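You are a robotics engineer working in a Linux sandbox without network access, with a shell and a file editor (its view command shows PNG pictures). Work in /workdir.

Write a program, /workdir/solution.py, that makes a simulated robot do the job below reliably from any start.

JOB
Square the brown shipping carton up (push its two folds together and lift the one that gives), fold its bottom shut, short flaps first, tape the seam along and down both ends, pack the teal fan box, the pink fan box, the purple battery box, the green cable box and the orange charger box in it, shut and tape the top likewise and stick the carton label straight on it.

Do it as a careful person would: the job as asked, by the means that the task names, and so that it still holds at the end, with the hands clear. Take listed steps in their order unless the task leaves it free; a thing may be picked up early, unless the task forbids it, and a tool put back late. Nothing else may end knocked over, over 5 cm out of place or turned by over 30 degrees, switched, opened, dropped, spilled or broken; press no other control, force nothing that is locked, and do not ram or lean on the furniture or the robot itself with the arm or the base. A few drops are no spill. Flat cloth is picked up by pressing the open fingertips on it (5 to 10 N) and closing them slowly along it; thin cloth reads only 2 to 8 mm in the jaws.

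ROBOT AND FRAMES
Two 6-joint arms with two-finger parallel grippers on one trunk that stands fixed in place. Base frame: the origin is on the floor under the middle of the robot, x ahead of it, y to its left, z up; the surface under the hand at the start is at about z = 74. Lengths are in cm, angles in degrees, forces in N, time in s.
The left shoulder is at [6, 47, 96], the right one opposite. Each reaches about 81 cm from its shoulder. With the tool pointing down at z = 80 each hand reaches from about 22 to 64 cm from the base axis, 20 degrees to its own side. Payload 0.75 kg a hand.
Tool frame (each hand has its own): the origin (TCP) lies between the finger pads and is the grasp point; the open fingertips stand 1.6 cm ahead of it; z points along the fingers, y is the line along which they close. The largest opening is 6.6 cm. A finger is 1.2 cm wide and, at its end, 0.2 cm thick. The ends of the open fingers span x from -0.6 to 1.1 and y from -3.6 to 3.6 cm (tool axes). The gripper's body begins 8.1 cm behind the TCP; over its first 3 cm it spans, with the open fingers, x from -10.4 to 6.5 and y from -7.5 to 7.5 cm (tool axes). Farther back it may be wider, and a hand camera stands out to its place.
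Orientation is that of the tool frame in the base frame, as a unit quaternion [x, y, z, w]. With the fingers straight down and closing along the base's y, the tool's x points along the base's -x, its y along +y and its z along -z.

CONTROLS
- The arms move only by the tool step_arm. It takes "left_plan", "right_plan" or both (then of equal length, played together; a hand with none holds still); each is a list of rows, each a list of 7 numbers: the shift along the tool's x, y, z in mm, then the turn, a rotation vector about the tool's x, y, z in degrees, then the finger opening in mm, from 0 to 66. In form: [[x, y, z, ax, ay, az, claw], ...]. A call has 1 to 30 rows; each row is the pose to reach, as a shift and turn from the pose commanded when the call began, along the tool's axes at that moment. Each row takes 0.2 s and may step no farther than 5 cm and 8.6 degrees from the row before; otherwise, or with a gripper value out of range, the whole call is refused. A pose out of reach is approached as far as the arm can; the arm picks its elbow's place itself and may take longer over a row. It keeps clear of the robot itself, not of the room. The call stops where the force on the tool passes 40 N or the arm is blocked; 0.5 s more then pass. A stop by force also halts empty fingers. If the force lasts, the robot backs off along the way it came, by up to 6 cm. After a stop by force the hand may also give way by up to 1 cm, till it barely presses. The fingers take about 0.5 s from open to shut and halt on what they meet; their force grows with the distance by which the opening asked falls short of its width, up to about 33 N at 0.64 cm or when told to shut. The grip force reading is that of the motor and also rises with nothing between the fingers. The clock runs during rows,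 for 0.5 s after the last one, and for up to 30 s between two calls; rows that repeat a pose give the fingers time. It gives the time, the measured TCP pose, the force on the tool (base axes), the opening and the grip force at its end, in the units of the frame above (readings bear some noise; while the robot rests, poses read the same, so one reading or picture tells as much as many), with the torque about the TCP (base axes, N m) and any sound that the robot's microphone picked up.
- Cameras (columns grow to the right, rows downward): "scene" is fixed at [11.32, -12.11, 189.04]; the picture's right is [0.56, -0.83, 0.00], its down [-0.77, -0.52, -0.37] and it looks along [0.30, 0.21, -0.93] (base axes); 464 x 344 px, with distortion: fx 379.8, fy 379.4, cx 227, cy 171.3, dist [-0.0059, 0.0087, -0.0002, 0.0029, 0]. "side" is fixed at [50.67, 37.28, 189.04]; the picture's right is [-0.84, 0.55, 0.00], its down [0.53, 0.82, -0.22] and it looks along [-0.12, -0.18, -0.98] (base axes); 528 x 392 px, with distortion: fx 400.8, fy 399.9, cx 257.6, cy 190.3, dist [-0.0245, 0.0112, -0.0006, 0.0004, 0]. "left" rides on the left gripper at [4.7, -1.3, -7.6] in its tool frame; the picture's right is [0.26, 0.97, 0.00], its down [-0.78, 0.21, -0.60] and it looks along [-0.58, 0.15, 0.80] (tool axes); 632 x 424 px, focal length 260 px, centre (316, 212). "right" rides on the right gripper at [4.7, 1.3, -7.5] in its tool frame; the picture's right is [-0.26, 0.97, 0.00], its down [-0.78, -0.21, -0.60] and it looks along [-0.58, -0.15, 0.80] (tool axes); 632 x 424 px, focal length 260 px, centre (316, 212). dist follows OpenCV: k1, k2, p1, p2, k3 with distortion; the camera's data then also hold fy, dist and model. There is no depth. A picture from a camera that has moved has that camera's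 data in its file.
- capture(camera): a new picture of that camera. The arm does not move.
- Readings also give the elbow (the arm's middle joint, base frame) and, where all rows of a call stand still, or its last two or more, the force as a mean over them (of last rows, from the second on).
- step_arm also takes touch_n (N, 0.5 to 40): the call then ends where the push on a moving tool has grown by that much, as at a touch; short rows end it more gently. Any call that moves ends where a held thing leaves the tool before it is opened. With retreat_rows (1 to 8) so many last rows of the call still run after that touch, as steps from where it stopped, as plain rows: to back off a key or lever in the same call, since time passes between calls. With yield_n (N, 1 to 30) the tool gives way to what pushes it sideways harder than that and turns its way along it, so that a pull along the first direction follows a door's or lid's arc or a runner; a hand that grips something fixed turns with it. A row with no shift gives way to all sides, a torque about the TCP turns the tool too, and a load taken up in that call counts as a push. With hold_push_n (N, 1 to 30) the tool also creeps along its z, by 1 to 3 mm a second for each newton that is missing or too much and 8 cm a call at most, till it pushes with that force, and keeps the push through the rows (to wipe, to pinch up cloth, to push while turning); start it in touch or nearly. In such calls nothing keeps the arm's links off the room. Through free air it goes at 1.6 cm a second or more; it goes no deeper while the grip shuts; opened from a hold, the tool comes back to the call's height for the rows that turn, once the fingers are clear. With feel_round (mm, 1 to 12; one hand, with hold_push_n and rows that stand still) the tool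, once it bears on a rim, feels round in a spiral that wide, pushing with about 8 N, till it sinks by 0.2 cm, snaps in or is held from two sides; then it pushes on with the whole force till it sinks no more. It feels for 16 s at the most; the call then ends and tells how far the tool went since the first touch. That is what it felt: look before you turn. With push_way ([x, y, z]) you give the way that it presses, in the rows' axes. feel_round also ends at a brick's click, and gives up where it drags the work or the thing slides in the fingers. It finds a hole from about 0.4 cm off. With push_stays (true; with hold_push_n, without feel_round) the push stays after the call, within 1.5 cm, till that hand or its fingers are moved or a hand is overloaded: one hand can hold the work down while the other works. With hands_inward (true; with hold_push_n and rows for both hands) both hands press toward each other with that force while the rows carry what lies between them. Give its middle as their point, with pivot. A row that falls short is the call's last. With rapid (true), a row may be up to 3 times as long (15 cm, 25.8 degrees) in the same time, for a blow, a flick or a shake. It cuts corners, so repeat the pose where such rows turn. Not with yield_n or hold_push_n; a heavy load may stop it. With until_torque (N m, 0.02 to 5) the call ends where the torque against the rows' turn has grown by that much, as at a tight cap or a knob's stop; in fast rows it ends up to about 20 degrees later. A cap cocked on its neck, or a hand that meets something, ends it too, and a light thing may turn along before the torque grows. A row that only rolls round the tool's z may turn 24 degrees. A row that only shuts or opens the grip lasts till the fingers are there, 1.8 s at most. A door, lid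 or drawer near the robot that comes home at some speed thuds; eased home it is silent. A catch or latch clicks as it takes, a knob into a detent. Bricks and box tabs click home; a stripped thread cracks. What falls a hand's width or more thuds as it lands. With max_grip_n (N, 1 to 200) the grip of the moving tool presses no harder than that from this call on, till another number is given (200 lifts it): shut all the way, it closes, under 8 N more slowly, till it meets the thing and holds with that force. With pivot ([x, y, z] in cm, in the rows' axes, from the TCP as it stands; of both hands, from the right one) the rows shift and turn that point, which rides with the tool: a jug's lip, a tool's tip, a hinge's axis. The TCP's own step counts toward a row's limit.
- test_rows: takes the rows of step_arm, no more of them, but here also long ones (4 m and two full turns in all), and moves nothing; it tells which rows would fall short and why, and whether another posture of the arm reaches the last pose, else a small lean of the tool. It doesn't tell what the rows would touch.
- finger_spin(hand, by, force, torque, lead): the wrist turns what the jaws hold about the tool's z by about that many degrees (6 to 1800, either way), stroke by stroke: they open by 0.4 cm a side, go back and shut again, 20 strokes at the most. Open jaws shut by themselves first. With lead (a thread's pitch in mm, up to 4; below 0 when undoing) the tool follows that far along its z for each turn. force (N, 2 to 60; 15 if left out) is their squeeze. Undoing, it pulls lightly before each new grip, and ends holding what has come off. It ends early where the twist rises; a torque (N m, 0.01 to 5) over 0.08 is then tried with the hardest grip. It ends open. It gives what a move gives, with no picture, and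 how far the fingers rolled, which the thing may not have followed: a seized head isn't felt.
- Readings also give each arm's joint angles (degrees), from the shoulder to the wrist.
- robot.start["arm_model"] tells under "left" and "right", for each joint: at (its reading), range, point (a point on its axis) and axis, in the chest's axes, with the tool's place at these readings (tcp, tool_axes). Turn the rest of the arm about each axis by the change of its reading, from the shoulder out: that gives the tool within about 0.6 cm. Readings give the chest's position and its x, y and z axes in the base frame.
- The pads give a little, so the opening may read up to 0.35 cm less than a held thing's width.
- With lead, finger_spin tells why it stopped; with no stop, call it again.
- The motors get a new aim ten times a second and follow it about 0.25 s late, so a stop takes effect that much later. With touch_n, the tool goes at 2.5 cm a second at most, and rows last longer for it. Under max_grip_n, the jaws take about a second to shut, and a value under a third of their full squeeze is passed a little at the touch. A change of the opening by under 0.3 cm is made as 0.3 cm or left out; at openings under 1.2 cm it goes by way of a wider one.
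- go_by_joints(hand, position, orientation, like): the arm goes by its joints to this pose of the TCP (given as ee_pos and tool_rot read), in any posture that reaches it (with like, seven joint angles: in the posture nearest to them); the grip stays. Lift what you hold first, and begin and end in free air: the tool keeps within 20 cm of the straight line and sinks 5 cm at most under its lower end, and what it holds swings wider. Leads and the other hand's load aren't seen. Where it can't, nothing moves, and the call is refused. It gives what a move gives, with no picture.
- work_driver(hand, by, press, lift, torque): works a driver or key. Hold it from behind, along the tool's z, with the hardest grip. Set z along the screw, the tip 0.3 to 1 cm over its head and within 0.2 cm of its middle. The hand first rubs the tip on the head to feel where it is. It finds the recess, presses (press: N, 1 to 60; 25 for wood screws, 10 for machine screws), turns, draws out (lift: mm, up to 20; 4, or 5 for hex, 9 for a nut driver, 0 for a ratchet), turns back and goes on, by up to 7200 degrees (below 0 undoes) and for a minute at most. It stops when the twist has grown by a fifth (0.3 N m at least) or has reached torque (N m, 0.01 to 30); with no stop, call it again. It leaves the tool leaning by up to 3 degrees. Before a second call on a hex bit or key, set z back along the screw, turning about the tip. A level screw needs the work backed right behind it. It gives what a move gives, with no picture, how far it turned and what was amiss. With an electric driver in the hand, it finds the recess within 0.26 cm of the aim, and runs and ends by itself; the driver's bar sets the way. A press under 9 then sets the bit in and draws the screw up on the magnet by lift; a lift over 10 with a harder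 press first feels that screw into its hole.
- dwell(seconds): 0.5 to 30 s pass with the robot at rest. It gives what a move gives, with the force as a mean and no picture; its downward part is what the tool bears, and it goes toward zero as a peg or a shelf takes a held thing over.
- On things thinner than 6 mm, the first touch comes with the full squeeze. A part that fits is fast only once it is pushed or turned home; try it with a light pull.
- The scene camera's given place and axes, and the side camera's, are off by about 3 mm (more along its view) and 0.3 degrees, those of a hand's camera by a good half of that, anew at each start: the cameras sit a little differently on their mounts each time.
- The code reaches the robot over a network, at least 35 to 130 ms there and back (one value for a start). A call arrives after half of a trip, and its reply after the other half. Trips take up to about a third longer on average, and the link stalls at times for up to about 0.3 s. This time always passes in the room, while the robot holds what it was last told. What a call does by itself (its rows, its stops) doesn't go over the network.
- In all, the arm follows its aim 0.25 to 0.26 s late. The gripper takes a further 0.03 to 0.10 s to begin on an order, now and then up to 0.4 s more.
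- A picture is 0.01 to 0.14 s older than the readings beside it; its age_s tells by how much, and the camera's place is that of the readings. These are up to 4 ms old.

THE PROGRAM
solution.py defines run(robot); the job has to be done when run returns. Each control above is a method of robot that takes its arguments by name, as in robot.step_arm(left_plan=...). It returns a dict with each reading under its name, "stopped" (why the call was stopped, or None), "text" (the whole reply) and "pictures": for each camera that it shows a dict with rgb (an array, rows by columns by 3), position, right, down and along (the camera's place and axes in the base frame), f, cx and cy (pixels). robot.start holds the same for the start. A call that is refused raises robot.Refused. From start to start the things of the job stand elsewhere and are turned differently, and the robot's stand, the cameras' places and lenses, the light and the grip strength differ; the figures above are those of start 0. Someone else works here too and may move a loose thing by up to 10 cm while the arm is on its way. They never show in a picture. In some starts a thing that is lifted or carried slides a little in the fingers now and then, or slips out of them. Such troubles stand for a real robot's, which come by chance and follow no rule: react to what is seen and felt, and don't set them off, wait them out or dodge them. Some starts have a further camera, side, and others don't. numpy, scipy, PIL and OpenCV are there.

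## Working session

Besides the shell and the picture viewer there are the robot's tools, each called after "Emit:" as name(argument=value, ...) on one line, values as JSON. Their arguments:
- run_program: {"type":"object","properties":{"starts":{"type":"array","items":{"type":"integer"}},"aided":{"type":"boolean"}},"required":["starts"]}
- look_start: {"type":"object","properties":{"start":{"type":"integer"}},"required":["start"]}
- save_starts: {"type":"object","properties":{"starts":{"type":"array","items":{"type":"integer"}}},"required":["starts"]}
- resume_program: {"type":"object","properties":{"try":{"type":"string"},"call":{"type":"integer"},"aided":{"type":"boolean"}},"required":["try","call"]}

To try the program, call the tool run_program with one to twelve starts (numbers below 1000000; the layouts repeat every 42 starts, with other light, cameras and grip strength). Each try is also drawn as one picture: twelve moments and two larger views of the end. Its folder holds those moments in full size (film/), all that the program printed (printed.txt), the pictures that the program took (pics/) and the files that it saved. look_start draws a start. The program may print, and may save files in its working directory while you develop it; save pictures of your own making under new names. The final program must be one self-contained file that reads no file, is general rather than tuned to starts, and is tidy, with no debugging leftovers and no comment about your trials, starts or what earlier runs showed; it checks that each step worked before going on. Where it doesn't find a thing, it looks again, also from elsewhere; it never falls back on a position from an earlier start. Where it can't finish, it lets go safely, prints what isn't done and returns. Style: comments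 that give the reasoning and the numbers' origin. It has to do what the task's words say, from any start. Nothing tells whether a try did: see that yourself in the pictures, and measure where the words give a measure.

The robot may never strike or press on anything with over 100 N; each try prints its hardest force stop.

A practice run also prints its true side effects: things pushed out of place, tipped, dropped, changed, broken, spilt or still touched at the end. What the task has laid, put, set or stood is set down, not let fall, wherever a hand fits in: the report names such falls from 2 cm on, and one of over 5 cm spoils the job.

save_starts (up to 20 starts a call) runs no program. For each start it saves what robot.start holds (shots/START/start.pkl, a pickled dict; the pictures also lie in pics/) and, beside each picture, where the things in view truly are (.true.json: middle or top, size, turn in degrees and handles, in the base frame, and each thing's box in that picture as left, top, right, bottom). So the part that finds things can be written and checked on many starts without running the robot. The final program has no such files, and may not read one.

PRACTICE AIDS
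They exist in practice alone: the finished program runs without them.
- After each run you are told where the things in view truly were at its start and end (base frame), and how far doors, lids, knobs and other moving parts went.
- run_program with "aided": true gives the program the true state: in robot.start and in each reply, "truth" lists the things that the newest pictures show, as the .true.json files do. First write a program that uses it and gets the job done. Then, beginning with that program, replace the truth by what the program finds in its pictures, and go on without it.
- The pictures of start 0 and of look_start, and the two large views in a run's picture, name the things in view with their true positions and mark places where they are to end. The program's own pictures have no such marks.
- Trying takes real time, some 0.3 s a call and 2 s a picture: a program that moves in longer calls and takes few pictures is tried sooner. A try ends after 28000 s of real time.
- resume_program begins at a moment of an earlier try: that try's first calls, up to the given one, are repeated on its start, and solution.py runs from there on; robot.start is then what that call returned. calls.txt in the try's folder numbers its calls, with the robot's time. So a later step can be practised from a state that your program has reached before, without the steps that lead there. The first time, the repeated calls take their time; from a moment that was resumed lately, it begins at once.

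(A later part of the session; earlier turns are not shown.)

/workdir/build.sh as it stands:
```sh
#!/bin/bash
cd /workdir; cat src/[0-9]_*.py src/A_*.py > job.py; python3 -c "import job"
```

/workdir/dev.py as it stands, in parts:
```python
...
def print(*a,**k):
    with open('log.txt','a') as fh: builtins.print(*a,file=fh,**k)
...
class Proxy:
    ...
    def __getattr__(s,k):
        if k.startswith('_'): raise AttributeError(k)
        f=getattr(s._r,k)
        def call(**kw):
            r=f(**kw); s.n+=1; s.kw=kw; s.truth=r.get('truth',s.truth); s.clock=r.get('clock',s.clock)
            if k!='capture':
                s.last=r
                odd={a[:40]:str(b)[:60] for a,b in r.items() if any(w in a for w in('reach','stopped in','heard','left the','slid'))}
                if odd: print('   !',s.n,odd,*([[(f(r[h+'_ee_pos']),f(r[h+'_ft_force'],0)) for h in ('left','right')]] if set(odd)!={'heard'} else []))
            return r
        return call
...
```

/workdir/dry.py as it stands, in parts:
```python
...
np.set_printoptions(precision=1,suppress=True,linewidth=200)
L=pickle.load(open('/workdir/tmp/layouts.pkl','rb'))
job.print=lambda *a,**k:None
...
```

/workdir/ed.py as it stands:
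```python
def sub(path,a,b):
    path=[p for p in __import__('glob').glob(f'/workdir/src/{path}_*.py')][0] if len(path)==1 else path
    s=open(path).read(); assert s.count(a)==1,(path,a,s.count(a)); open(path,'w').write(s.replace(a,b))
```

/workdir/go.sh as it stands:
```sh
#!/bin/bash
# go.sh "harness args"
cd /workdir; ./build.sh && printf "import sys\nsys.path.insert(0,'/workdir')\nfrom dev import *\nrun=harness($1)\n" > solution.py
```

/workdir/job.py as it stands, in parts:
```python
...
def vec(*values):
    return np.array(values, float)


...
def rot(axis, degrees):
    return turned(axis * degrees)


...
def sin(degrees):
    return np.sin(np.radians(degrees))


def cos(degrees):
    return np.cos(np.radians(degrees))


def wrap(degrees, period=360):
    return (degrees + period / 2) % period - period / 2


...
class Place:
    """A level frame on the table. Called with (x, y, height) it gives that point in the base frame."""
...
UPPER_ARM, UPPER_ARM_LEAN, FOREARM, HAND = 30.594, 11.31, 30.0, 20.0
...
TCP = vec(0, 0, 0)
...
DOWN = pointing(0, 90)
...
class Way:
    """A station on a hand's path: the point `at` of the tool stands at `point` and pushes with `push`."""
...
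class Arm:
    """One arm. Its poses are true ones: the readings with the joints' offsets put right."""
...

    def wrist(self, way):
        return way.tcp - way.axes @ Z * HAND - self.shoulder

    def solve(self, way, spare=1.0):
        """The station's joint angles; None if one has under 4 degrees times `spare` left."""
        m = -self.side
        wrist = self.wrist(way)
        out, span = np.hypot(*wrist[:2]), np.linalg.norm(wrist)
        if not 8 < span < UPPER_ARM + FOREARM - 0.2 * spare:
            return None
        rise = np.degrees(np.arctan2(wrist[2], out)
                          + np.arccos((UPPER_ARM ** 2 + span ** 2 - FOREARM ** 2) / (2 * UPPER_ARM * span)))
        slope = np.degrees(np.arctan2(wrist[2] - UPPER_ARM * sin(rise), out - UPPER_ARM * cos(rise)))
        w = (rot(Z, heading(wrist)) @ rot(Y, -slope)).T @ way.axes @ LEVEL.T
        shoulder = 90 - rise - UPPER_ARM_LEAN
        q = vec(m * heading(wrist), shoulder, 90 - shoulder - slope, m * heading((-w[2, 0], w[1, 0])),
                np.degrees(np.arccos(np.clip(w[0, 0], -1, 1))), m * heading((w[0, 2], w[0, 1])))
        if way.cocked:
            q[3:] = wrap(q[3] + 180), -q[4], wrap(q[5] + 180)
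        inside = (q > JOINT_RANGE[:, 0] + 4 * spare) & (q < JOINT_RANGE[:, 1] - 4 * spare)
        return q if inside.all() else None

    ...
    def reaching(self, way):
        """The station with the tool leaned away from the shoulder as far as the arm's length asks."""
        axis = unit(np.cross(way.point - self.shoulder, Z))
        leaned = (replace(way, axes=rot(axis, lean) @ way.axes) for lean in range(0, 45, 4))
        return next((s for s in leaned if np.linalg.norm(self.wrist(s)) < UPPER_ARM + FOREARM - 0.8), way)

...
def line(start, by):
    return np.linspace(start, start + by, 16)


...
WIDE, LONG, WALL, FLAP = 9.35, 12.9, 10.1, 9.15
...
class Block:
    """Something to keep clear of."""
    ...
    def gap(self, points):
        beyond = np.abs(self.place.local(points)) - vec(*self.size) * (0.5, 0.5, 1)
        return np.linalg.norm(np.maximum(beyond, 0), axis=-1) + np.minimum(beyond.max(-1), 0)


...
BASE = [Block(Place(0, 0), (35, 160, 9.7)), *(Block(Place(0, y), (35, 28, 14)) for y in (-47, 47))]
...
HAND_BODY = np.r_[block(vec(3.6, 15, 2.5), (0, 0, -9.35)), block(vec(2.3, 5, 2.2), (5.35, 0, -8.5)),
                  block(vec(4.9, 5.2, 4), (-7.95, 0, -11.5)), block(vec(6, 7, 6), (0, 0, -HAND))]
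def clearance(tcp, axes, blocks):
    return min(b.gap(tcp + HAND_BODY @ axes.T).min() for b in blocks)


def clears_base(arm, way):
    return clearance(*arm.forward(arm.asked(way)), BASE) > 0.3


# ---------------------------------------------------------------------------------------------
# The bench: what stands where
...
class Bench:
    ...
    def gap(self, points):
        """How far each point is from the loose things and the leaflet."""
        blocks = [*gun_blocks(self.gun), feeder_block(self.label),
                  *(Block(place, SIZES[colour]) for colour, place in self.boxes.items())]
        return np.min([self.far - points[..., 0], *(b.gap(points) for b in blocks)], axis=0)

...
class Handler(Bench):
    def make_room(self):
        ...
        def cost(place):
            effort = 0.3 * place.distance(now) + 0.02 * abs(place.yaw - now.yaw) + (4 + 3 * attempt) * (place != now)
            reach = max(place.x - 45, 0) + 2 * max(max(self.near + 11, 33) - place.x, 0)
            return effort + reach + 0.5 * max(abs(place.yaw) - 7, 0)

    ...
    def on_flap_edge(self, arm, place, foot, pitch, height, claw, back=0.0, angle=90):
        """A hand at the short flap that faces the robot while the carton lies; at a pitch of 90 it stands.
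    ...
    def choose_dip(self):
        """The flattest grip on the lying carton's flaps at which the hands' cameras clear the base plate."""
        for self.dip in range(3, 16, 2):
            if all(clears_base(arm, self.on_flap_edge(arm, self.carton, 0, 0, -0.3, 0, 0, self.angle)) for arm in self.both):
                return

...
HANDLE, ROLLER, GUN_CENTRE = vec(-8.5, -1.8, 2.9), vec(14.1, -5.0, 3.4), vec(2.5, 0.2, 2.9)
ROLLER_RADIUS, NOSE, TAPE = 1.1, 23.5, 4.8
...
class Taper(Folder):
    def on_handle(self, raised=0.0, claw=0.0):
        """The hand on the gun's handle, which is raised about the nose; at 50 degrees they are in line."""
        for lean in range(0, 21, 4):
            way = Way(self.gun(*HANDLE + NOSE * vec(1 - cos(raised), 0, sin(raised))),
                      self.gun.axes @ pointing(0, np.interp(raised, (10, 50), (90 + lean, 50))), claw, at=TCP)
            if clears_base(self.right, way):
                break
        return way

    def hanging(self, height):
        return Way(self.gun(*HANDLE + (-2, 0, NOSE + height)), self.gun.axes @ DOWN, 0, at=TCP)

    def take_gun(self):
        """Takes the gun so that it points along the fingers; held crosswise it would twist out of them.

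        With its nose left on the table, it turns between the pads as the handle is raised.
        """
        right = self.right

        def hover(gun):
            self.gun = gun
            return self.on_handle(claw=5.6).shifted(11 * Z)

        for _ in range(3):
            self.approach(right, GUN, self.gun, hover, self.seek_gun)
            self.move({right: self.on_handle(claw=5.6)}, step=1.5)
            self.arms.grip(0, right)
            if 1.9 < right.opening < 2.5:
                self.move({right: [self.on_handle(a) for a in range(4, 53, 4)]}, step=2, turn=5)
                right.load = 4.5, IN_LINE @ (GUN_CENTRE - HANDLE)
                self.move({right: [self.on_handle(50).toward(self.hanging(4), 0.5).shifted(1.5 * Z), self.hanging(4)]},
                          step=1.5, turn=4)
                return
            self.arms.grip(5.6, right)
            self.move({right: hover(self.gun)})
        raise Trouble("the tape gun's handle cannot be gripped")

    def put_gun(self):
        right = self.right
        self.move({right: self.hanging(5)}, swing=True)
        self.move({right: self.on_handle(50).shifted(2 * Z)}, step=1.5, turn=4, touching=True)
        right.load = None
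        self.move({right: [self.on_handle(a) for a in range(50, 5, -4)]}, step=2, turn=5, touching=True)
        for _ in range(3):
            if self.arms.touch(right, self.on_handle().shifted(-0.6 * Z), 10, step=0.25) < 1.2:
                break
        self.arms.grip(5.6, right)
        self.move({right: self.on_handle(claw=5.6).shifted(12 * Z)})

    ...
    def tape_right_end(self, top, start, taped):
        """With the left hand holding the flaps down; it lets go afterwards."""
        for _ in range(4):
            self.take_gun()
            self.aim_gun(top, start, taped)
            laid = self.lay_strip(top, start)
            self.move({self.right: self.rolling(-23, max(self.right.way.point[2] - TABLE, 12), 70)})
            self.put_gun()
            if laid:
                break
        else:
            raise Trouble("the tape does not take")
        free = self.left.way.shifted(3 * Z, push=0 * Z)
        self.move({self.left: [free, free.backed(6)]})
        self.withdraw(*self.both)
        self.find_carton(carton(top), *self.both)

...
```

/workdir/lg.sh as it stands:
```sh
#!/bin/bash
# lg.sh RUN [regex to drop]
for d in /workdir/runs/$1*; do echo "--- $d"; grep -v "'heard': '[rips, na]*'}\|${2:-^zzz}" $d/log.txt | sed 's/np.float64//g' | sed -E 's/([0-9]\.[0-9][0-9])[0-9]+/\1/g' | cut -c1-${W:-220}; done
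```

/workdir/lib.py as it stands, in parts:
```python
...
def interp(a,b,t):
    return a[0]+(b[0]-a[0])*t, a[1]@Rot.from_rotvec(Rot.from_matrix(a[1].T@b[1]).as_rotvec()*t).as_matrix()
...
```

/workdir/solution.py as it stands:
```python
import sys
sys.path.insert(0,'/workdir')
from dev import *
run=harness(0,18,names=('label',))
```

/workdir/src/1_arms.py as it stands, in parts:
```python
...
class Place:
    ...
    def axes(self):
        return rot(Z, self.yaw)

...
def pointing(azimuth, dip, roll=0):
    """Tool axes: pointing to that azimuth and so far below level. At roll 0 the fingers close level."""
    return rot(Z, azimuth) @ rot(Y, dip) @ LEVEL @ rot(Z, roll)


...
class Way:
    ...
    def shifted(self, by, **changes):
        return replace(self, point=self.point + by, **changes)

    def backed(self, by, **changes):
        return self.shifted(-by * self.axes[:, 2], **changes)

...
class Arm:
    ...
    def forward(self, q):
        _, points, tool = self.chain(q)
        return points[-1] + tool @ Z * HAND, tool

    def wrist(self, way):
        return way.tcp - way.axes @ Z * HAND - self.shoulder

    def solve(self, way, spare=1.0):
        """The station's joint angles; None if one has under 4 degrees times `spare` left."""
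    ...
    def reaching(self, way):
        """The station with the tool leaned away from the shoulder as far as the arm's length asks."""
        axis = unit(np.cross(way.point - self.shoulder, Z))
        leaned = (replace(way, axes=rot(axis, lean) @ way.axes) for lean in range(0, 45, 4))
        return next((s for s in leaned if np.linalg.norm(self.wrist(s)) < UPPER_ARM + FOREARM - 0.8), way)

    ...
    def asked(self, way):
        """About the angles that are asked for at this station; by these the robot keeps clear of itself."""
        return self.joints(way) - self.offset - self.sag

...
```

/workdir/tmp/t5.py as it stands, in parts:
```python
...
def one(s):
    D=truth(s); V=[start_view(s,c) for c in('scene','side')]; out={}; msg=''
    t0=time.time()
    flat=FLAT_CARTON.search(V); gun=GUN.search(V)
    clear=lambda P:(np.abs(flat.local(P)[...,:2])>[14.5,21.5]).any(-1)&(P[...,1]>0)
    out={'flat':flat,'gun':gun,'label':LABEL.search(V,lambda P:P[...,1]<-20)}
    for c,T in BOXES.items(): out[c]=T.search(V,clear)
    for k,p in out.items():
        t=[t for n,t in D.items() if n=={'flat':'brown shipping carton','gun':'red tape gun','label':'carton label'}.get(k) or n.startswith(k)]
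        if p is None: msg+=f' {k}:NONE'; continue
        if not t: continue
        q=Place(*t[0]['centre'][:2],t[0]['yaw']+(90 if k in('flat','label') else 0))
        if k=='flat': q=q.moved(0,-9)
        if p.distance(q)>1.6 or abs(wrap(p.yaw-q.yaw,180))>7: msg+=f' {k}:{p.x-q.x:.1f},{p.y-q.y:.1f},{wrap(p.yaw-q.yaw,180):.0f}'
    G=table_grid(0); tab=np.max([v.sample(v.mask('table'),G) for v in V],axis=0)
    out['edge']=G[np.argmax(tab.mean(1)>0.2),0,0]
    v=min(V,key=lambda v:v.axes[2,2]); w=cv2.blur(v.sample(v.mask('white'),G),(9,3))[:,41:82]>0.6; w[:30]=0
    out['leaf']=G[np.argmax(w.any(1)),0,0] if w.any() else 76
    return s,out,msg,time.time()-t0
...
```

```bash
cd /workdir && cat > tmp/t1.py <<'EOF'
import sys; sys.path.insert(0,'/workdir')
from dry import *
a=Arm('right')
print(L[4]['gun'],L[4]['green'],L[4]['edge'])
print(sorted((round(L[s]['gun'].x),round(L[s]['gun'].y),round(L[s]['gun'].yaw),s) for s in range(42))[:6])
g=L[4]['gun']
for lean in range(0,30,4):
    w=Way(g(*HANDLE),g.axes@pointing(0,90+lean),0,at=TCP); b=w.tcp+HAND_BODY@w.axes.T
    print(lean,w.tcp,[(round(k.gap(b).min(),1),b[k.gap(b).argmin()]) for k in BASE[:2]])
for p in (vec(51,2,75),vec(43,2,75)):
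    w=a.reaching(Way(p,DOWN,0)); print(w.axes[:,2],np.linalg.norm(a.wrist(w)),a.solve(w),a.solve(w,0))
EOF
python3 tmp/t1.py | sed 's/array//g; s/np.float64//g; s/  */ /g'; cat tmp/plate.py | head -40
```

```text
Place(x=(18.458817940753214), y=(-32.59535830308717), yaw=(-171.5846650232561)) Place(x=(22.68338124752096), y=(35.65527734096698), yaw=(-14.767713212902578)) 20.0
[(18, -33, -172, 4), (35, -26, 10, 36), (35, -26, 11, 35), (38, -26, -1, 26), (38, -26, 4, 23), (38, -26, 4, 39)]
0 [ 26.6 -29.6 76.9] [((2.7), ([ 15.9, -28.5, 86.4])), ((-0.7), ([ 16.7, -33.7, 86.4]))]
4 [ 26.6 -29.6 76.9] [((2.0), ([ 15.3, -28.6, 85.7])), ((-0.8), ([ 16. , -33.8, 86.6]))]
8 [ 26.6 -29.6 76.9] [((1.2), ([ 14.7, -28.7, 84.9])), ((-0.9), ([ 15.2, -33.9, 86.8]))]
12 [ 26.6 -29.6 76.9] [((0.3), ([ 14.2, -28.8, 84. ])), ((-1.0), ([ 14.4, -34. , 87. ]))]
16 [ 26.6 -29.6 76.9] [((-0.5), ([ 13.7, -28.8, 83.2])), ((-1.1), ([ 13.7, -34.1, 86. ]))]
20 [ 26.6 -29.6 76.9] [((-1.4), ([ 13.3, -28.9, 82.3])), ((-1.2), ([ 12.7, -34.2, 86. ]))]
24 [ 26.6 -29.6 76.9] [((-2.4), ([ 13. , -29. , 81.3])), ((-1.3), ([ 12.2, -34.3, 85. ]))]
28 [ 26.6 -29.6 76.9] [((-3.3), ([ 12.7, -29. , 80.4])), ((-1.4), ([ 11.6, -34.4, 83.9]))]
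[ 0.2 0.3 -0.9] 59.109486326667216 None [47.4 66.7 36.7 0. 56.6 47.4]
[ 0.1 0.1 -1. ] 58.382315834304016 [52.9 62.8 42.4 -0. 66.8 52.9] [52.9 62.8 42.4 -0. 66.8 52.9]
import sys; sys.path.insert(0,'/workdir')
from lib import *
import cv2,glob
out=[]
for s in (0,5,9):
    st=pickle.load(open(f'shots/{s}/start.pkl','rb'))
    for c in ('scene','side','right'):
        f=glob.glob(f'shots/{s}/pics/*{c}.true.json')
        T=json.load(open(f[0])); T=T if isinstance(T,list) else T.get('things',T)
        g=[t for t in T if 'gun' in t['name']]
        if not g: continue
        g=g[0]; pic=st['pictures'][c]; G=rot(Z,g['yaw']); 
        o=vec(*g['centre'][:2],74.3)+G@vec(-17,9,0)
        im=rectify(pic,o,G@X,-G@Y,34*13,18*13,1/13)
        for u in range(-15,16,5): cv2.line(im,((u+17)*13,0),((u+17)*13,6),(255,255,0))
        for v in range(-8,9,2): cv2.line(im,(0,(9-v)*13),(6,(9-v)*13),(255,255,0))
        cv2.putText(im,f'{s} {c}',(8,20),0,0.5,(255,255,255)); out.append(im)
while len(out)%3: out.append(out[0]*0)
Image.fromarray(np.vstack([np.hstack(out[i:i+3]) for i in range(0,len(out),3)])).save('tmp/m1.png')
```

```bash
cd /workdir && python3 - <<'EOF'
from ed import sub
sub('1','''        return next((s for s in leaned if np.linalg.norm(self.wrist(s)) < UPPER_ARM + FOREARM - 0.8), way)''',
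'''        return next((station for station in leaned if self.solve(station, spare=4, joints=2) is not None), way)''')
sub('1','''        wrist = self.wrist(way)
''','''        wrist = way.tcp - way.axes @ Z * HAND - self.shoulder
''')
sub('1','''    def wrist(self, way):
        return way.tcp - way.axes @ Z * HAND - self.shoulder

    def solve(self, way, spare=1.0):
        """The station's joint angles; None if one has under 4 degrees times `spare` left."""''','''    def solve(self, way, spare=1.0, joints=6):
        """The station's joint angles; None if one of the first `joints` has under 4 degrees times `spare` left."""''')
sub('1','return q if inside.all() else None','return q if inside[:joints].all() else None')
sub('5','reach = max(place.x - 45, 0) + 2','reach = max(place.x - 45, 0) + max(place.y - 13, 0) + 2')
import pickle,glob,json,sys
from job import *
L=pickle.load(open('tmp/layouts.pkl','rb'))
for s in range(42):
    T={}
    for k in (s,s+42):
        for f in glob.glob(f'shots/{k}/**/*.true.json',recursive=True):
            j=json.load(open(f)); j=j if isinstance(j,list) else j.get('things',j)
            for t in j: T.setdefault(t['name'],t)
    for c,n in (('gun','red tape gun'),('label','carton label')):
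        p=L[s][c]; t=T.get(n)
        if not t: print(s,c,'no truth',p); continue
        xy=t.get('centre',t.get('top'))
        if np.hypot(p.x-xy[0],p.y-xy[1])>2: print(s,c,p,xy,t['yaw']); L[s][c]=Place(xy[0],xy[1],t['yaw'] if c=='gun' else wrap(t['yaw']+90,180))
pickle.dump(L,open('tmp/layouts.pkl','wb'))
EOF
./go.sh "0,18,names=('label',)"; N=2 python3 dry.py 30 4 1 6| cut -c1-200
```

```text
1 gun no truth Place(x=np.float64(62.475473077126956), y=np.float64(-25.73047465086099), yaw=np.float64(4.154551664863334))
2 gun no truth Place(x=np.float64(40.589250616799035), y=np.float64(-26.033678280643024), yaw=np.float64(10.473608089910556))
3 gun no truth Place(x=np.float64(39.83507249971462), y=np.float64(-25.478045593675148), yaw=np.float64(8.75346032695225))
4 gun Place(x=np.float64(18.458817940753214), y=np.float64(-32.59535830308717), yaw=np.float64(-171.5846650232561)) [35.4, -26.1, 76.9] 10.0
5 gun no truth Place(x=np.float64(40.47705702256393), y=np.float64(-26.20791079725751), yaw=np.float64(9.791351026774748))
6 gun no truth Place(x=np.float64(40.26357431736848), y=np.float64(-21.535136407017657), yaw=np.float64(3.110261239924796))
7 gun no truth Place(x=np.float64(46.62886397702953), y=np.float64(-24.067842660165), yaw=np.float64(2.743976920049448))
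8 gun no truth Place(x=np.float64(40.27302249471817), y=np.float64(-26.20429486793538), yaw=np.float64(10.446832331725858))
9 gun no truth Place(x=np.float64(48.72882488702349), y=np.float64(-27.71405046095789), yaw=np.float64(-3.513489805317704))
10 gun no truth Place(x=np.float64(40.18024052176429), y=np.float64(-29.921910006655427), yaw=np.float64(22.84242944660906))
12 gun no truth Place(x=np.float64(40.36385394398806), y=np.float64(-26.316695950574605), yaw=np.float64(10.325113363442853))
16 gun no truth Place(x=np.float64(39.65141551433867), y=np.float64(-24.37200935988211), yaw=np.float64(-7.7602152772154795))
19 gun no truth Place(x=np.float64(45.80860543554439), y=np.float64(-23.757232492519467), yaw=np.float64(6.928685263007026))
20 gun no truth Place(x=np.float64(40.69452498954287), y=np.float64(-25.658550912764724), yaw=np.float64(7.39470319232305))
21 gun no truth Place(x=np.float64(40.47970001750181), y=np.float64(-20.969076976889138), yaw=np.float64(10.821972930277724))
22 gun no truth Place(x=np.float64(40.606213191169616), y=np.float64(-25.73999088914088), yaw=np.float64(10.274533492924206))
23 gun no truth Place(x=np.float64(37.79695372889403), y=np.float64(-26.237725062227756), yaw=np.float64(4.457492771267937))
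24 gun no truth Place(x=np.float64(40.73979918026562), y=np.float64(-26.421389081456496), yaw=np.float64(10.6053993009578))
25 gun no truth Place(x=np.float64(47.66255522763852), y=np.float64(-25.764471523390313), yaw=np.float64(10.15455552140159))
27 gun no truth Place(x=np.float64(43.15420787087261), y=np.float64(-19.23740979476414), yaw=np.float64(20.795672661557603))
28 gun no truth Place(x=np.float64(43.09121607630827), y=np.float64(-20.359608743988247), yaw=np.float64(-1.803673192199767))
31 gun no truth Place(x=np.float64(51.09860581941253), y=np.float64(-25.47634598634983), yaw=np.float64(-1.864297268529782))
32 gun no truth Place(x=np.float64(47.93415769294658), y=np.float64(-27.082839271126222), yaw=np.float64(3.716750433447146))
33 gun no truth Place(x=np.float64(38.634998554726), y=np.float64(-27.86946664925793), yaw=np.float64(6.292449761317869))
34 gun no truth Place(x=np.float64(40.5324312271889), y=np.float64(-26.156934733665178), yaw=np.float64(10.467547485440434))
35 gun no truth Place(x=np.float64(35.460497143507155), y=np.float64(-25.89272048159731), yaw=np.float64(10.5437118703706))
37 gun no truth Place(x=np.float64(49.04333589829763), y=np.float64(-26.364872478554783), yaw=np.float64(7.021576863072653))
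38 gun no truth Place(x=np.float64(46.14618229487048), y=np.float64(-25.79287500298493), yaw=np.float64(10.507990249233245))
40 gun no truth Place(x=np.float64(40.13295498651867), y=np.float64(-25.450684487674437), yaw=np.float64(9.726148960049414))
41 gun no truth Place(x=np.float64(50.454958225175616), y=np.float64(-25.754117766789722), yaw=np.float64(10.625227561513043))
30
   ['39,2/3', '40,4/3']
4
   ['34,4/5', '38,4/5']
1
   ['40,2/3', '40,4/3']
6
   ['34,4/5', '38,4/5']
base l pick:1538 1 4:-0.8
base l pick:1540 1 4:-1.6
base l lift:1523<pack:93 1 4:-1.6
base-asked l pick:1538 1 4:-1.3
base-asked l pick:1540 1 4:-2.1
base-asked l lift:1523<pack:93 1 4:-1.7
carton r take_gun:1323 1 30:-1.7
carton r take_gun:1326 1 30:-1.7
carton r put_gun:1340 1 30:-1.7
carton r put_gun:1342 1 30:-1.7
carton r put_gun:1345 1 30:-1.7
gun-carton r take_gun:1328 1 30:-2.5
gun-carton r aim_gun:87 1 30:-0.7
gun-carton r put_gun:1337 1 30:-2.0
gun-lefthand r aim_gun:87 4 1:-0.4 4:-0.3 6:-0.3 30:0.1
gun-lefthand r lay_strip:1395 4 1:0.0 4:0.1 6:0.1 30:0.4
gun-lefthand r lay_strip:1396 4 1:-0.3 4:-0.2 6:-0.2 30:0.2
wall l pick:1538 1 30:-0.7
wall l pick:1540 1 30:-1.2
wall l lift:1523<pack:93 1 30:-1.2
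```

```bash
cd /workdir && python3 - <<'EOF'
from ed import sub
sub('7','''        """The hand on the gun's handle, which is raised about the nose; at 50 degrees they are in line."""
        for lean in range(0, 21, 4):
            way = Way(self.gun(*HANDLE + NOSE * vec(1 - cos(raised), 0, sin(raised))),
                      self.gun.axes @ pointing(0, np.interp(raised, (10, 50), (90 + lean, 50))), claw, at=TCP)
            if clears_base(self.right, way):
                break
        return way
''','''        """The hand on the gun's handle, which is raised about the nose; at 50 degrees they are in line."""
        frame = self.gun.axes @ rot(X, self.lean)
        return Way(self.gun(*HANDLE) + NOSE * frame @ vec(1 - cos(raised), 0, sin(raised)),
                   frame @ pointing(0, np.interp(raised, (10, 50), (90, 50))), claw, at=TCP)
''')
sub('7','''(-2, 0, NOSE + height))''','''(-2, -0.6 * self.lean, NOSE + height))''')
sub('7','''            self.gun = gun
            return self.on_handle(claw=5.6).shifted(11 * Z)
''','''            self.gun = gun
            for self.lean in range(0, 21, 4):  # away from the carton, if that is within the hand's width
                way = self.on_handle(claw=5.6)
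                if clearance(way.tcp, way.axes, [Block(self.carton, (2 * WIDE, 2 * LONG, top))]) > 0.7:
                    break
            return way.backed(11)
''')
sub('7','def take_gun(self):','def take_gun(self, top):')
sub('7','self.take_gun()','self.take_gun(top)')
sub('7','self.on_handle(claw=5.6).shifted(12 * Z)','self.on_handle(claw=5.6).backed(12)')
sub('3','''

def clears_base(arm, way):
    return clearance(*arm.forward(arm.asked(way)), BASE) > 0.3
''','')
sub('5','''            if all(clears_base(arm, self.on_flap_edge(arm, self.carton, 0, 0, -0.3, 0, 0, self.angle)) for arm in self.both):
''','''            ways = {arm: self.on_flap_edge(arm, self.carton, 0, 0, -0.3, 0, 0, self.angle) for arm in self.both}
            if all(clearance(*arm.forward(arm.asked(way)), BASE) > 0.3 for arm, way in ways.items()):
''')
EOF
./go.sh "0,18,names=('label',)"; N=2 python3 dry.py 30 | cut -c1-200
```

```text
30
   ['39,2/3', '40,4/3']
gun-feeder r take_gun:1326 1 30:-2.9
gun-lefthand r aim_gun:87 1 30:0.1
wall l pick:1536 1 30:-0.7
wall l pick:1538 1 30:-1.2
wall l lift:1521<pack:93 1 30:-1.2
```

Emit:
run_program(starts=[4,17,28,30], aided=true)

```text
start 4: the program ran to its end; ended at 53 s after 48 calls; force stops 0; side effects: set fan is still touched; picture: runs/118_start4/film.png
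truly, at the start (base frame, cm): brown shipping carton middle [34.0, 14.0, 74.2], turned -90.0 degrees; teal fan box middle [43.0, 33.5, 77.3], turned 0.0 degrees; brown shipping carton inside top [29.5, 14.0, 83.3], turned -90.0 degrees; pink fan box middle [48.8, 48.7, 77.3], turned 158.0 degrees; purple battery box middle [31.7, 55.0, 75.2], turned -158.0 degrees; green cable box middle [22.7, 35.8, 75.2], turned 164.0 degrees; orange charger box middle [22.9, 45.2, 75.7], turned -108.0 degrees; carton label middle [44.5, -39.0, 81.5], turned -90.0 degrees; brown shipping carton back wall middle [34.0, -4.0, 75.2], turned to 178.0 degrees (shut 90.0, open 0.0); brown shipping carton back top flap middle [43.6, -4.0, 75.2], turned to 0.0 degrees (shut 90.0, open 0.0); brown shipping carton right wall middle [34.0, -7.5, 74.5], turned to 2.0 degrees (shut 90.0, open 0.0); brown shipping carton back bottom flap middle [24.4, -4.0, 75.2], turned to 0.0 degrees (shut 90.0, open 0.0); brown shipping carton front top flap middle [43.6, 14.0, 74.2], turned to 0.0 degrees (shut 90.0, open 0.0); brown shipping carton left wall middle [34.0, 17.5, 74.9], turned to 2.0 degrees (shut 90.0, open 0.0); brown shipping carton front bottom flap middle [24.4, 14.0, 74.2], turned to 0.0 degrees (shut 90.0, open 0.0); brown shipping carton left top flap middle [43.2, 17.5, 74.9], turned to 0.0 degrees (shut 90.0, open 0.0)
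truly, at the end (base frame, cm): brown shipping carton middle [32.8, 13.9, 74.2], turned -90.0 degrees; teal fan box middle [43.1, 33.6, 77.3], turned -1.0 degrees; brown shipping carton inside top [28.3, 13.9, 83.3], turned -90.0 degrees; pink fan box middle [48.8, 48.7, 77.3], turned 158.0 degrees; purple battery box middle [31.7, 55.0, 75.2], turned -158.0 degrees; green cable box middle [22.7, 35.8, 75.2], turned 164.0 degrees; orange charger box middle [22.9, 45.2, 75.7], turned -108.0 degrees; carton label middle [44.5, -39.0, 81.5], turned -90.0 degrees; red tape gun middle [35.4, -26.1, 76.9], turned 10.0 degrees; brown shipping carton left wall middle [32.8, 17.4, 74.9], turned to 2.0 degrees (shut 90.0, open 0.0); brown shipping carton right wall middle [32.8, -7.6, 74.5], turned to 2.0 degrees (shut 90.0, open 0.0); brown shipping carton left bottom flap middle [23.5, 17.4, 74.9], turned to 0.0 degrees (shut 90.0, open 0.0); brown shipping carton back wall middle [32.8, -4.1, 75.2], turned to 178.0 degrees (shut 90.0, open 0.0); brown shipping carton left top flap middle [42.0, 17.4, 74.9], turned to 0.0 degrees (shut 90.0, open 0.0); brown shipping carton front bottom flap middle [23.1, 13.9, 74.2], turned to 0.1 degrees (shut 90.0, open 0.0); brown shipping carton back top flap middle [42.4, -4.1, 75.2], turned to 0.0 degrees (shut 90.0, open 0.0)
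truly, parts that move: brown shipping carton back wall turns from 90 (shut) to 0 (open) degrees: 178 at the start, 178 to 178 on the way, 178 at the end; brown shipping carton back top flap turns from 90 (shut) to 0 (open) degrees: 0 at the start, 0 to 0 on the way, 0 at the end; brown shipping carton right wall turns from 90 (shut) to 0 (open) degrees: 2 at the start, 2 to 2 on the way, 2 at the end; brown shipping carton back bottom flap turns from 90 (shut) to 0 (open) degrees: 0 at the start, 0 to 0 on the way, 0 at the end; brown shipping carton front top flap turns from 90 (shut) to 0 (open) degrees: 0 at the start, 0 to 0 on the way, 0 at the end; brown shipping carton left wall turns from 90 (shut) to 0 (open) degrees: 2 at the start, 2 to 2 on the way, 2 at the end; brown shipping carton front bottom flap turns from 90 (shut) to 0 (open) degrees: 0 at the start, 0 to 0.1 on the way, 0.1 at the end; brown shipping carton left top flap turns from 90 (shut) to 0 (open) degrees: 0 at the start, 0 to 0 on the way, 0 at the end

start 17: the program ran to its end; ended at 43 s after 39 calls; force stops 0; side effects: none; picture: runs/118_start17/film.png
truly, at the start (base frame, cm): brown shipping carton middle [36.2, 12.0, 74.2], turned -94.0 degrees; teal fan box middle [48.9, 31.9, 77.3], turned -179.0 degrees; brown shipping carton inside top [31.7, 12.4, 83.3], turned -94.0 degrees; pink fan box middle [51.9, 47.7, 77.3], turned -61.0 degrees; purple battery box middle [27.9, 32.0, 75.2], turned 135.0 degrees; green cable box middle [25.9, 43.4, 75.2], turned -89.0 degrees; orange charger box middle [37.4, 48.0, 75.7], turned -45.0 degrees; carton label middle [58.7, -40.3, 81.5], turned -97.0 degrees; brown shipping carton back bottom flap middle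 [25.3, -5.2, 75.2], turned to 0.0 degrees (shut 90.0, open 0.0); brown shipping carton back wall middle [34.9, -5.9, 75.2], turned to 178.0 degrees (shut 90.0, open 0.0); brown shipping carton right bottom flap middle [25.4, -8.8, 74.5], turned to -0.0 degrees (shut 90.0, open 0.0); brown shipping carton front bottom flap middle [26.5, 12.7, 74.2], turned to 0.0 degrees (shut 90.0, open 0.0); brown shipping carton left bottom flap middle [27.2, 16.2, 74.9], turned to 0.0 degrees (shut 90.0, open 0.0); brown shipping carton left wall middle [36.4, 15.5, 74.9], turned to 2.0 degrees (shut 90.0, open 0.0); brown shipping carton back top flap middle [44.5, -6.6, 75.2], turned to 0.0 degrees (shut 90.0, open 0.0); brown shipping carton front top flap middle [45.8, 11.3, 74.2], turned to 0.0 degrees (shut 90.0, open 0.0)
truly, at the end (base frame, cm): brown shipping carton middle [36.2, 12.0, 74.2], turned -94.0 degrees; teal fan box middle [49.0, 31.9, 77.3], turned -178.0 degrees; brown shipping carton inside top [31.7, 12.4, 83.3], turned -94.0 degrees; pink fan box middle [51.9, 47.7, 77.3], turned -61.0 degrees; purple battery box middle [27.9, 32.0, 75.2], turned 135.0 degrees; green cable box middle [25.9, 43.4, 75.2], turned -89.0 degrees; orange charger box middle [37.4, 48.0, 75.7], turned -45.0 degrees; carton label middle [58.7, -40.3, 81.5], turned -97.0 degrees; brown shipping carton right wall middle [34.6, -9.4, 74.5], turned to 2.0 degrees (shut 90.0, open 0.0); brown shipping carton left wall middle [36.4, 15.5, 74.9], turned to 2.0 degrees (shut 90.0, open 0.0); brown shipping carton back wall middle [34.9, -5.9, 75.2], turned to 178.0 degrees (shut 90.0, open 0.0); brown shipping carton left bottom flap middle [27.2, 16.2, 74.9], turned to 0.0 degrees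 (shut 90.0, open 0.0); brown shipping carton right bottom flap middle [25.4, -8.8, 74.5], turned to -0.0 degrees (shut 90.0, open 0.0); brown shipping carton left top flap middle [45.6, 14.9, 74.9], turned to 0.0 degrees (shut 90.0, open 0.0); brown shipping carton back top flap middle [44.5, -6.6, 75.2], turned to 0.0 degrees (shut 90.0, open 0.0); brown shipping carton back bottom flap middle [25.3, -5.2, 75.2], turned to 0.0 degrees (shut 90.0, open 0.0)
truly, parts that move: brown shipping carton back bottom flap turns from 90 (shut) to 0 (open) degrees: 0 at the start, 0 to 0 on the way, 0 at the end; brown shipping carton back wall turns from 90 (shut) to 0 (open) degrees: 178 at the start, 178 to 178 on the way, 178 at the end; brown shipping carton right bottom flap turns from 90 (shut) to 0 (open) degrees: -0 at the start, -0 to -0 on the way, -0 at the end; brown shipping carton front bottom flap turns from 90 (shut) to 0 (open) degrees: 0 at the start, 0 to 0 on the way, 0 at the end; brown shipping carton left bottom flap turns from 90 (shut) to 0 (open) degrees: 0 at the start, 0 to 0 on the way, 0 at the end; brown shipping carton left wall turns from 90 (shut) to 0 (open) degrees: 2 at the start, 2 to 2 on the way, 2 at the end; brown shipping carton back top flap turns from 90 (shut) to 0 (open) degrees: 0 at the start, 0 to 0 on the way, 0 at the end; brown shipping carton front top flap turns from 90 (shut) to 0 (open) degrees: 0 at the start, 0 to 0 on the way, 0 at the end

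start 28: the program ran to its end; ended at 57 s after 47 calls; force stops 0; side effects: none; picture: runs/118_start28/film.png
truly, at the start (base frame, cm): brown shipping carton middle [37.5, 15.8, 74.2], turned -68.0 degrees; teal fan box middle [56.9, 26.0, 77.3], turned -88.0 degrees; brown shipping carton inside top [33.4, 14.2, 83.3], turned -68.0 degrees; pink fan box middle [40.6, 53.0, 77.3], turned -87.0 degrees; purple battery box middle [31.4, 59.1, 75.2], turned -110.0 degrees; green cable box middle [51.5, 56.3, 75.2], turned -64.0 degrees; orange charger box middle [38.7, 39.0, 75.7], turned 169.0 degrees; carton label middle [40.3, -40.8, 81.5], turned -55.0 degrees; brown shipping carton back bottom flap middle [35.2, -4.4, 75.2], turned to 0.0 degrees (shut 90.0, open 0.0); brown shipping carton front bottom flap middle [28.6, 12.3, 74.2], turned to 0.0 degrees (shut 90.0, open 0.0); brown shipping carton right bottom flap middle [36.9, -7.6, 74.5], turned to -0.0 degrees (shut 90.0, open 0.0); brown shipping carton left bottom flap middle [27.6, 15.7, 74.9], turned to 0.0 degrees (shut 90.0, open 0.0); brown shipping carton back wall middle [44.2, -0.9, 75.2], turned to 178.0 degrees (shut 90.0, open 0.0); brown shipping carton left wall middle [36.2, 19.1, 74.9], turned to 2.0 degrees (shut 90.0, open 0.0); brown shipping carton back top flap middle [53.1, 2.7, 75.2], turned to 0.0 degrees (shut 90.0, open 0.0); brown shipping carton front top flap middle [46.5, 19.4, 74.2], turned to 0.0 degrees (shut 90.0, open 0.0)
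truly, at the end (base frame, cm): brown shipping carton middle [39.4, 18.0, 74.2], turned -91.0 degrees; teal fan box middle [56.9, 26.0, 77.3], turned -88.0 degrees; brown shipping carton inside top [34.9, 18.0, 83.3], turned -91.0 degrees; pink fan box middle [40.6, 53.0, 77.3], turned -87.0 degrees; purple battery box middle [31.4, 59.1, 75.2], turned -110.0 degrees; green cable box middle [51.5, 56.3, 75.2], turned -64.0 degrees; orange charger box middle [38.7, 39.0, 75.7], turned 169.0 degrees; carton label middle [40.3, -40.8, 81.5], turned -55.0 degrees; red tape gun middle [43.2, -20.0, 76.9], turned -3.0 degrees; brown shipping carton left wall middle [39.5, 21.5, 74.9], turned to 2.0 degrees (shut 90.0, open 0.0); brown shipping carton right wall middle [39.0, -3.6, 74.5], turned to 2.0 degrees (shut 90.0, open 0.0); brown shipping carton back wall middle [39.1, 0.0, 75.2], turned to 178.0 degrees (shut 90.0, open 0.0); brown shipping carton left bottom flap middle [30.2, 21.6, 74.9], turned to 0.0 degrees (shut 90.0, open 0.0); brown shipping carton right bottom flap middle [29.8, -3.4, 74.5], turned to -0.0 degrees (shut 90.0, open 0.0); brown shipping carton left top flap middle [48.7, 21.3, 74.9], turned to 0.0 degrees (shut 90.0, open 0.0); brown shipping carton back top flap middle [48.7, -0.2, 75.2], turned to 0.0 degrees (shut 90.0, open 0.0)
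truly, parts that move: brown shipping carton back bottom flap turns from 90 (shut) to 0 (open) degrees: 0 at the start, 0 to 0 on the way, 0 at the end; brown shipping carton front bottom flap turns from 90 (shut) to 0 (open) degrees: 0 at the start, 0 to 0 on the way, 0 at the end; brown shipping carton right bottom flap turns from 90 (shut) to 0 (open) degrees: -0 at the start, -0 to -0 on the way, -0 at the end; brown shipping carton left bottom flap turns from 90 (shut) to 0 (open) degrees: 0 at the start, 0 to 0 on the way, 0 at the end; brown shipping carton back wall turns from 90 (shut) to 0 (open) degrees: 178 at the start, 178 to 178 on the way, 178 at the end; brown shipping carton left wall turns from 90 (shut) to 0 (open) degrees: 2 at the start, 2 to 2 on the way, 2 at the end; brown shipping carton back top flap turns from 90 (shut) to 0 (open) degrees: 0 at the start, 0 to 0 on the way, 0 at the end; brown shipping carton front top flap turns from 90 (shut) to 0 (open) degrees: 0 at the start, 0 to 0 on the way, 0 at the end

start 30: the program ran to its end; ended at 56 s after 46 calls; force stops 0; side effects: none; picture: runs/118_start30/film.png
truly, at the start (base frame, cm): teal fan box middle [61.9, 44.7, 77.3], turned 3.0 degrees; brown shipping carton inside top [49.0, 24.2, 83.3], turned -96.0 degrees; pink fan box middle [62.7, 60.0, 77.3], turned -155.0 degrees; purple battery box middle [43.6, 42.0, 75.2], turned -4.0 degrees; green cable box middle [45.5, 48.6, 75.2], turned -11.0 degrees; orange charger box middle [37.6, 56.8, 75.7], turned 72.0 degrees; carton label middle [50.1, -30.5, 81.5], turned -121.0 degrees; brown shipping carton back bottom flap middle [41.9, 6.9, 75.2], turned to 0.0 degrees (shut 90.0, open 0.0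); brown shipping carton right bottom flap middle [41.9, 3.4, 74.5], turned to -0.0 degrees (shut 90.0, open 0.0); brown shipping carton left bottom flap middle [44.7, 28.2, 74.9], turned to 0.0 degrees (shut 90.0, open 0.0); brown shipping carton right wall middle [51.1, 2.3, 74.5], turned to 2.0 degrees (shut 90.0, open 0.0); brown shipping carton back wall middle [51.5, 5.8, 75.2], turned to 178.0 degrees (shut 90.0, open 0.0); brown shipping carton front bottom flap middle [43.9, 24.8, 74.2], turned to 0.0 degrees (shut 90.0, open 0.0); brown shipping carton left wall middle [53.8, 27.2, 74.9], turned to 2.0 degrees (shut 90.0, open 0.0); red tape gun middle [52.5, -16.4, 76.9], turned -8.0 degrees; brown shipping carton back top flap middle [61.0, 4.8, 75.2], turned to 0.0 degrees (shut 90.0, open 0.0)
truly, at the end (base frame, cm): brown shipping carton middle [46.2, 22.5, 74.2], turned -96.0 degrees; teal fan box middle [61.9, 44.7, 77.3], turned 3.0 degrees; brown shipping carton inside top [41.7, 22.9, 83.3], turned -96.0 degrees; pink fan box middle [62.7, 60.0, 77.3], turned -155.0 degrees; purple battery box middle [43.6, 42.0, 75.2], turned -4.0 degrees; green cable box middle [45.5, 48.6, 75.2], turned -11.0 degrees; orange charger box middle [37.6, 56.8, 75.7], turned 72.0 degrees; carton label middle [50.1, -30.5, 81.5], turned -121.0 degrees; brown shipping carton right wall middle [44.0, 1.1, 74.5], turned to 2.0 degrees (shut 90.0, open 0.0); brown shipping carton left wall middle [46.5, 26.0, 74.9], turned to 2.0 degrees (shut 90.0, open 0.0); brown shipping carton back wall middle [44.4, 4.6, 75.2], turned to 178.0 degrees (shut 90.0, open 0.0); brown shipping carton left bottom flap middle [37.3, 26.9, 74.9], turned to 0.0 degrees (shut 90.0, open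 0.0); brown shipping carton right bottom flap middle [34.8, 2.0, 74.5], turned to 0.0 degrees (shut 90.0, open 0.0); red tape gun middle [52.5, -16.4, 76.9], turned -8.0 degrees; brown shipping carton left top flap middle [55.7, 25.1, 74.9], turned to 0.0 degrees (shut 90.0, open 0.0); brown shipping carton back top flap middle [54.0, 3.6, 75.2], turned to 0.0 degrees (shut 90.0, open 0.0)
truly, parts that move: brown shipping carton back bottom flap turns from 90 (shut) to 0 (open) degrees: 0 at the start, 0 to 0 on the way, 0 at the end; brown shipping carton right bottom flap turns from 90 (shut) to 0 (open) degrees: -0 at the start, -0 to -0 on the way, 0 at the end; brown shipping carton left bottom flap turns from 90 (shut) to 0 (open) degrees: 0 at the start, 0 to 0 on the way, 0 at the end; brown shipping carton right wall turns from 90 (shut) to 0 (open) degrees: 2 at the start, 2 to 2 on the way, 2 at the end; brown shipping carton back wall turns from 90 (shut) to 0 (open) degrees: 178 at the start, 178 to 178 on the way, 178 at the end; brown shipping carton front bottom flap turns from 90 (shut) to 0 (open) degrees: 0 at the start, 0 to 0.1 on the way, 0.1 at the end; brown shipping carton left wall turns from 90 (shut) to 0 (open) degrees: 2 at the start, 2 to 2 on the way, 2 at the end; brown shipping carton back top flap turns from 90 (shut) to 0 (open) degrees: 0 at the start, 0 to 0 on the way, 0 at the end
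```

```bash
cd /workdir && W=330 ./lg.sh 118 roomiest; tail -n 5 runs/118_start17/all.txt | cut -c1-200
```

```text
--- /workdir/runs/118_start17
== 0 finding the things: call 26 t=33 cpu=4 carton 35.5 3.1 -3 | C[36.2 12.0 74.2]-94/0 bw178 carton[58.7 -40.3 81.5]-97/0 lw2 rw2
FAILED in 1 call 39 TypeError('Robot.__getattr__.<locals>.call() takes 0 positional arguments but 1 was given' C[36.2 12.0 74.2]-94/0 bw178 carton[58.7 -40.3 81.5]-97/0 lw2 rw2 ['square:1069', 'prise:1007', 'touch:319', 'move:307', 'play:343', 'call:22']
--- /workdir/runs/118_start28
== 0 finding the things: call 26 t=33 cpu=4 carton 40.2 7.2 23 | C[37.5 15.8 74.2]-68/0 carton[40.3 -40.8 81.5]-55/0 label[42.4 -39.3 77.7]-55/0 lw2
FAILED in 1 call 47 TypeError('Robot.__getattr__.<locals>.call() takes 0 positional arguments but 1 was given' C[39.4 18.0 74.2]-91/0 bw178 carton[40.3 -40.8 81.5]-55/0 lw2 rw2 ['square:1069', 'prise:1007', 'touch:319', 'move:307', 'play:343', 'call:22']
--- /workdir/runs/118_start30
== 0 finding the things: call 26 t=32 cpu=3 carton 52.9 14.0 -7 | carton[50.1 -30.5 81.5]-121/0 label[52.3 -31.8 77.7]-121/0 lw2
FAILED in 1 call 46 TypeError('Robot.__getattr__.<locals>.call() takes 0 positional arguments but 1 was given' C[46.2 22.5 74.2]-96/0 bw178 carton[50.1 -30.5 81.5]-121/0 lw2 rw2 ['square:1069', 'prise:1007', 'touch:319', 'move:307', 'play:343', 'call:22']
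--- /workdir/runs/118_start4
== 0 finding the things: call 26 t=33 cpu=4 carton 33.9 4.8 1 | C[34.0 14.0 74.2]-90/0 bw178 carton[44.5 -39.0 81.5]-90/0 lw2 rw2
FAILED in 1 call 48 TypeError('Robot.__getattr__.<locals>.call() takes 0 positional arguments but 1 was given' C[32.8 13.9 74.2]-90/0 bw178 carton[44.5 -39.0 81.5]-90/0 lw2 rw2 ['square:1069', 'prise:1007', 'touch:319', 'move:307', 'play:343', 'call:22']
#15 calibrate:574 L p[28.4 16.4 101.1] e[-0.3 -0.1 -0.3] P[0 0 0] F[-0 4 -1] o6.59 s[0.4 0.7 0.3 0.2 0.5 0.2] R p[28.5 -16.6 101.0] e[-0.2 -0.2 -0.4] P[0 0 0] F[-0 -4 -0] o6.59 s[0.1 0.7 0.6 0.0 0.1 0
#23 survey:861 L p[41.1 37.9 73.6] e[0.1 -0.1 -0.4] P[0 0 0] F[-4 2 -3] o6.59 s[0.0 0.7 0.7 -0.1 -0.2 0.0] R p[40.8 -37.4 73.7] e[-0.2 0.6 -0.3] P[0 0 0] F[-4 -1 -4] o6.59 s[0.4 0.9 0.6 -0.1 -0.1 0.3]
#31 go:1000 L p[36.7 25.9 85.8] e[-0.0 0.1 -0.2] P[0 0 0] F[-1 -0 2] o0.00 s[0.2 0.7 0.2 -0.3 0.1 0.3] R p[34.1 -19.4 85.4] e[-0.3 -0.2 -0.6] P[0 0 0] F[-3 -3 0] o0.00 s[-0.1 1.0 0.7 -0.0 0.2 -0.3]
#32 go:1000 L p[37.0 25.6 75.8] e[0.2 -0.2 -0.2] P[0 0 0] F[1 -0 2] o0.00 s[0.2 1.2 -0.3 -0.1 0.1 0.1] R p[34.8 -18.8 76.3] e[0.5 0.4 0.3] P[0 0 0] F[1 1 2] o0.00 s[-0.3 1.1 -0.1 0.3 0.5 -0.8]
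#35 touch:319 L p[36.7 25.9 76.0] e[-0.1 0.1 3.0] P[0 0 0] F[4 -2 -2] o0.00 s[0.2 1.6 -0.4 -0.3 -0.1 0.3]
```

```bash
cd /workdir && sed -i 's/        f=getattr(s._r,k)/        fn=getattr(s._r,k)/; s/            r=f(\*\*kw); s.n+=1/            r=fn(**kw); s.n+=1/' dev.py; for s in 4 28 30; do tail -n 3 runs/118_start$s/all.txt | cut -c1-110; done; grep roomiest runs/118_start4/log.txt
```

```text
#39 go:1000 L p[32.6 27.3 86.0] e[0.2 -0.0 -0.0] P[0 0 0] F[2 -0 2] o0.00 s[0.3 0.4 0.4 -0.1 -0.1 0.1] R p[33.
#40 go:1000 L p[32.3 27.0 76.5] e[-0.0 -0.4 0.5] P[0 0 0] F[1 -2 10] o0.00 s[0.7 -0.2 0.3 -0.6 0.4 0.2] R p[33
#44 touch:319 L p[32.4 26.9 76.2] e[0.0 -0.4 3.2] P[0 0 0] F[-2 -9 18] o0.00 s[2.2 -0.8 -0.1 0.5 0.2 -1.2]
#39 go:1000 L p[38.5 31.6 85.8] e[-0.0 0.0 -0.2] P[0 0 0] F[2 0 2] o0.00 s[-0.0 0.7 0.6 0.1 -0.5 -0.4] R p[37.
#40 go:1000 L p[38.6 31.2 76.0] e[0.1 -0.4 0.0] P[0 0 0] F[1 -0 2] o0.00 s[0.3 1.0 0.1 -0.0 -0.2 -0.1] R p[38.
#43 touch:319 L p[38.6 31.6 76.1] e[0.1 0.1 3.1] P[0 0 0] F[2 0 -3] o0.00 s[0.2 1.0 0.2 -0.1 -0.2 0.3]
#39 go:1000 L p[48.1 35.4 85.8] e[-0.0 -0.0 -0.2] P[0 0 0] F[-5 0 0] o0.00 s[-0.0 0.9 0.1 -0.2 0.1 0.4] R p[42
#40 go:1000 L p[48.1 35.4 75.9] e[-0.1 -0.1 -0.1] P[0 0 0] F[1 0 2] o0.00 s[0.0 1.2 -0.2 -0.3 0.4 0.1] R p[43.
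#42 touch:319 L p[48.1 35.4 75.8] e[0.0 -0.0 2.8] P[0 0 0] F[5 -0 -3] o0.00 s[0.0 1.4 -0.3 -0.1 0.3 0.2]
roomiest Place(x=np.float64(31.909447576138987), y=np.float64(4.825206532000619), yaw=np.float64(0.7765661527941461)) 0.0
roomiest Place(x=np.float64(32.72128222412922), y=np.float64(4.682925875625816), yaw=np.float64(0.853728784878399)) 0.4193132514167669
```

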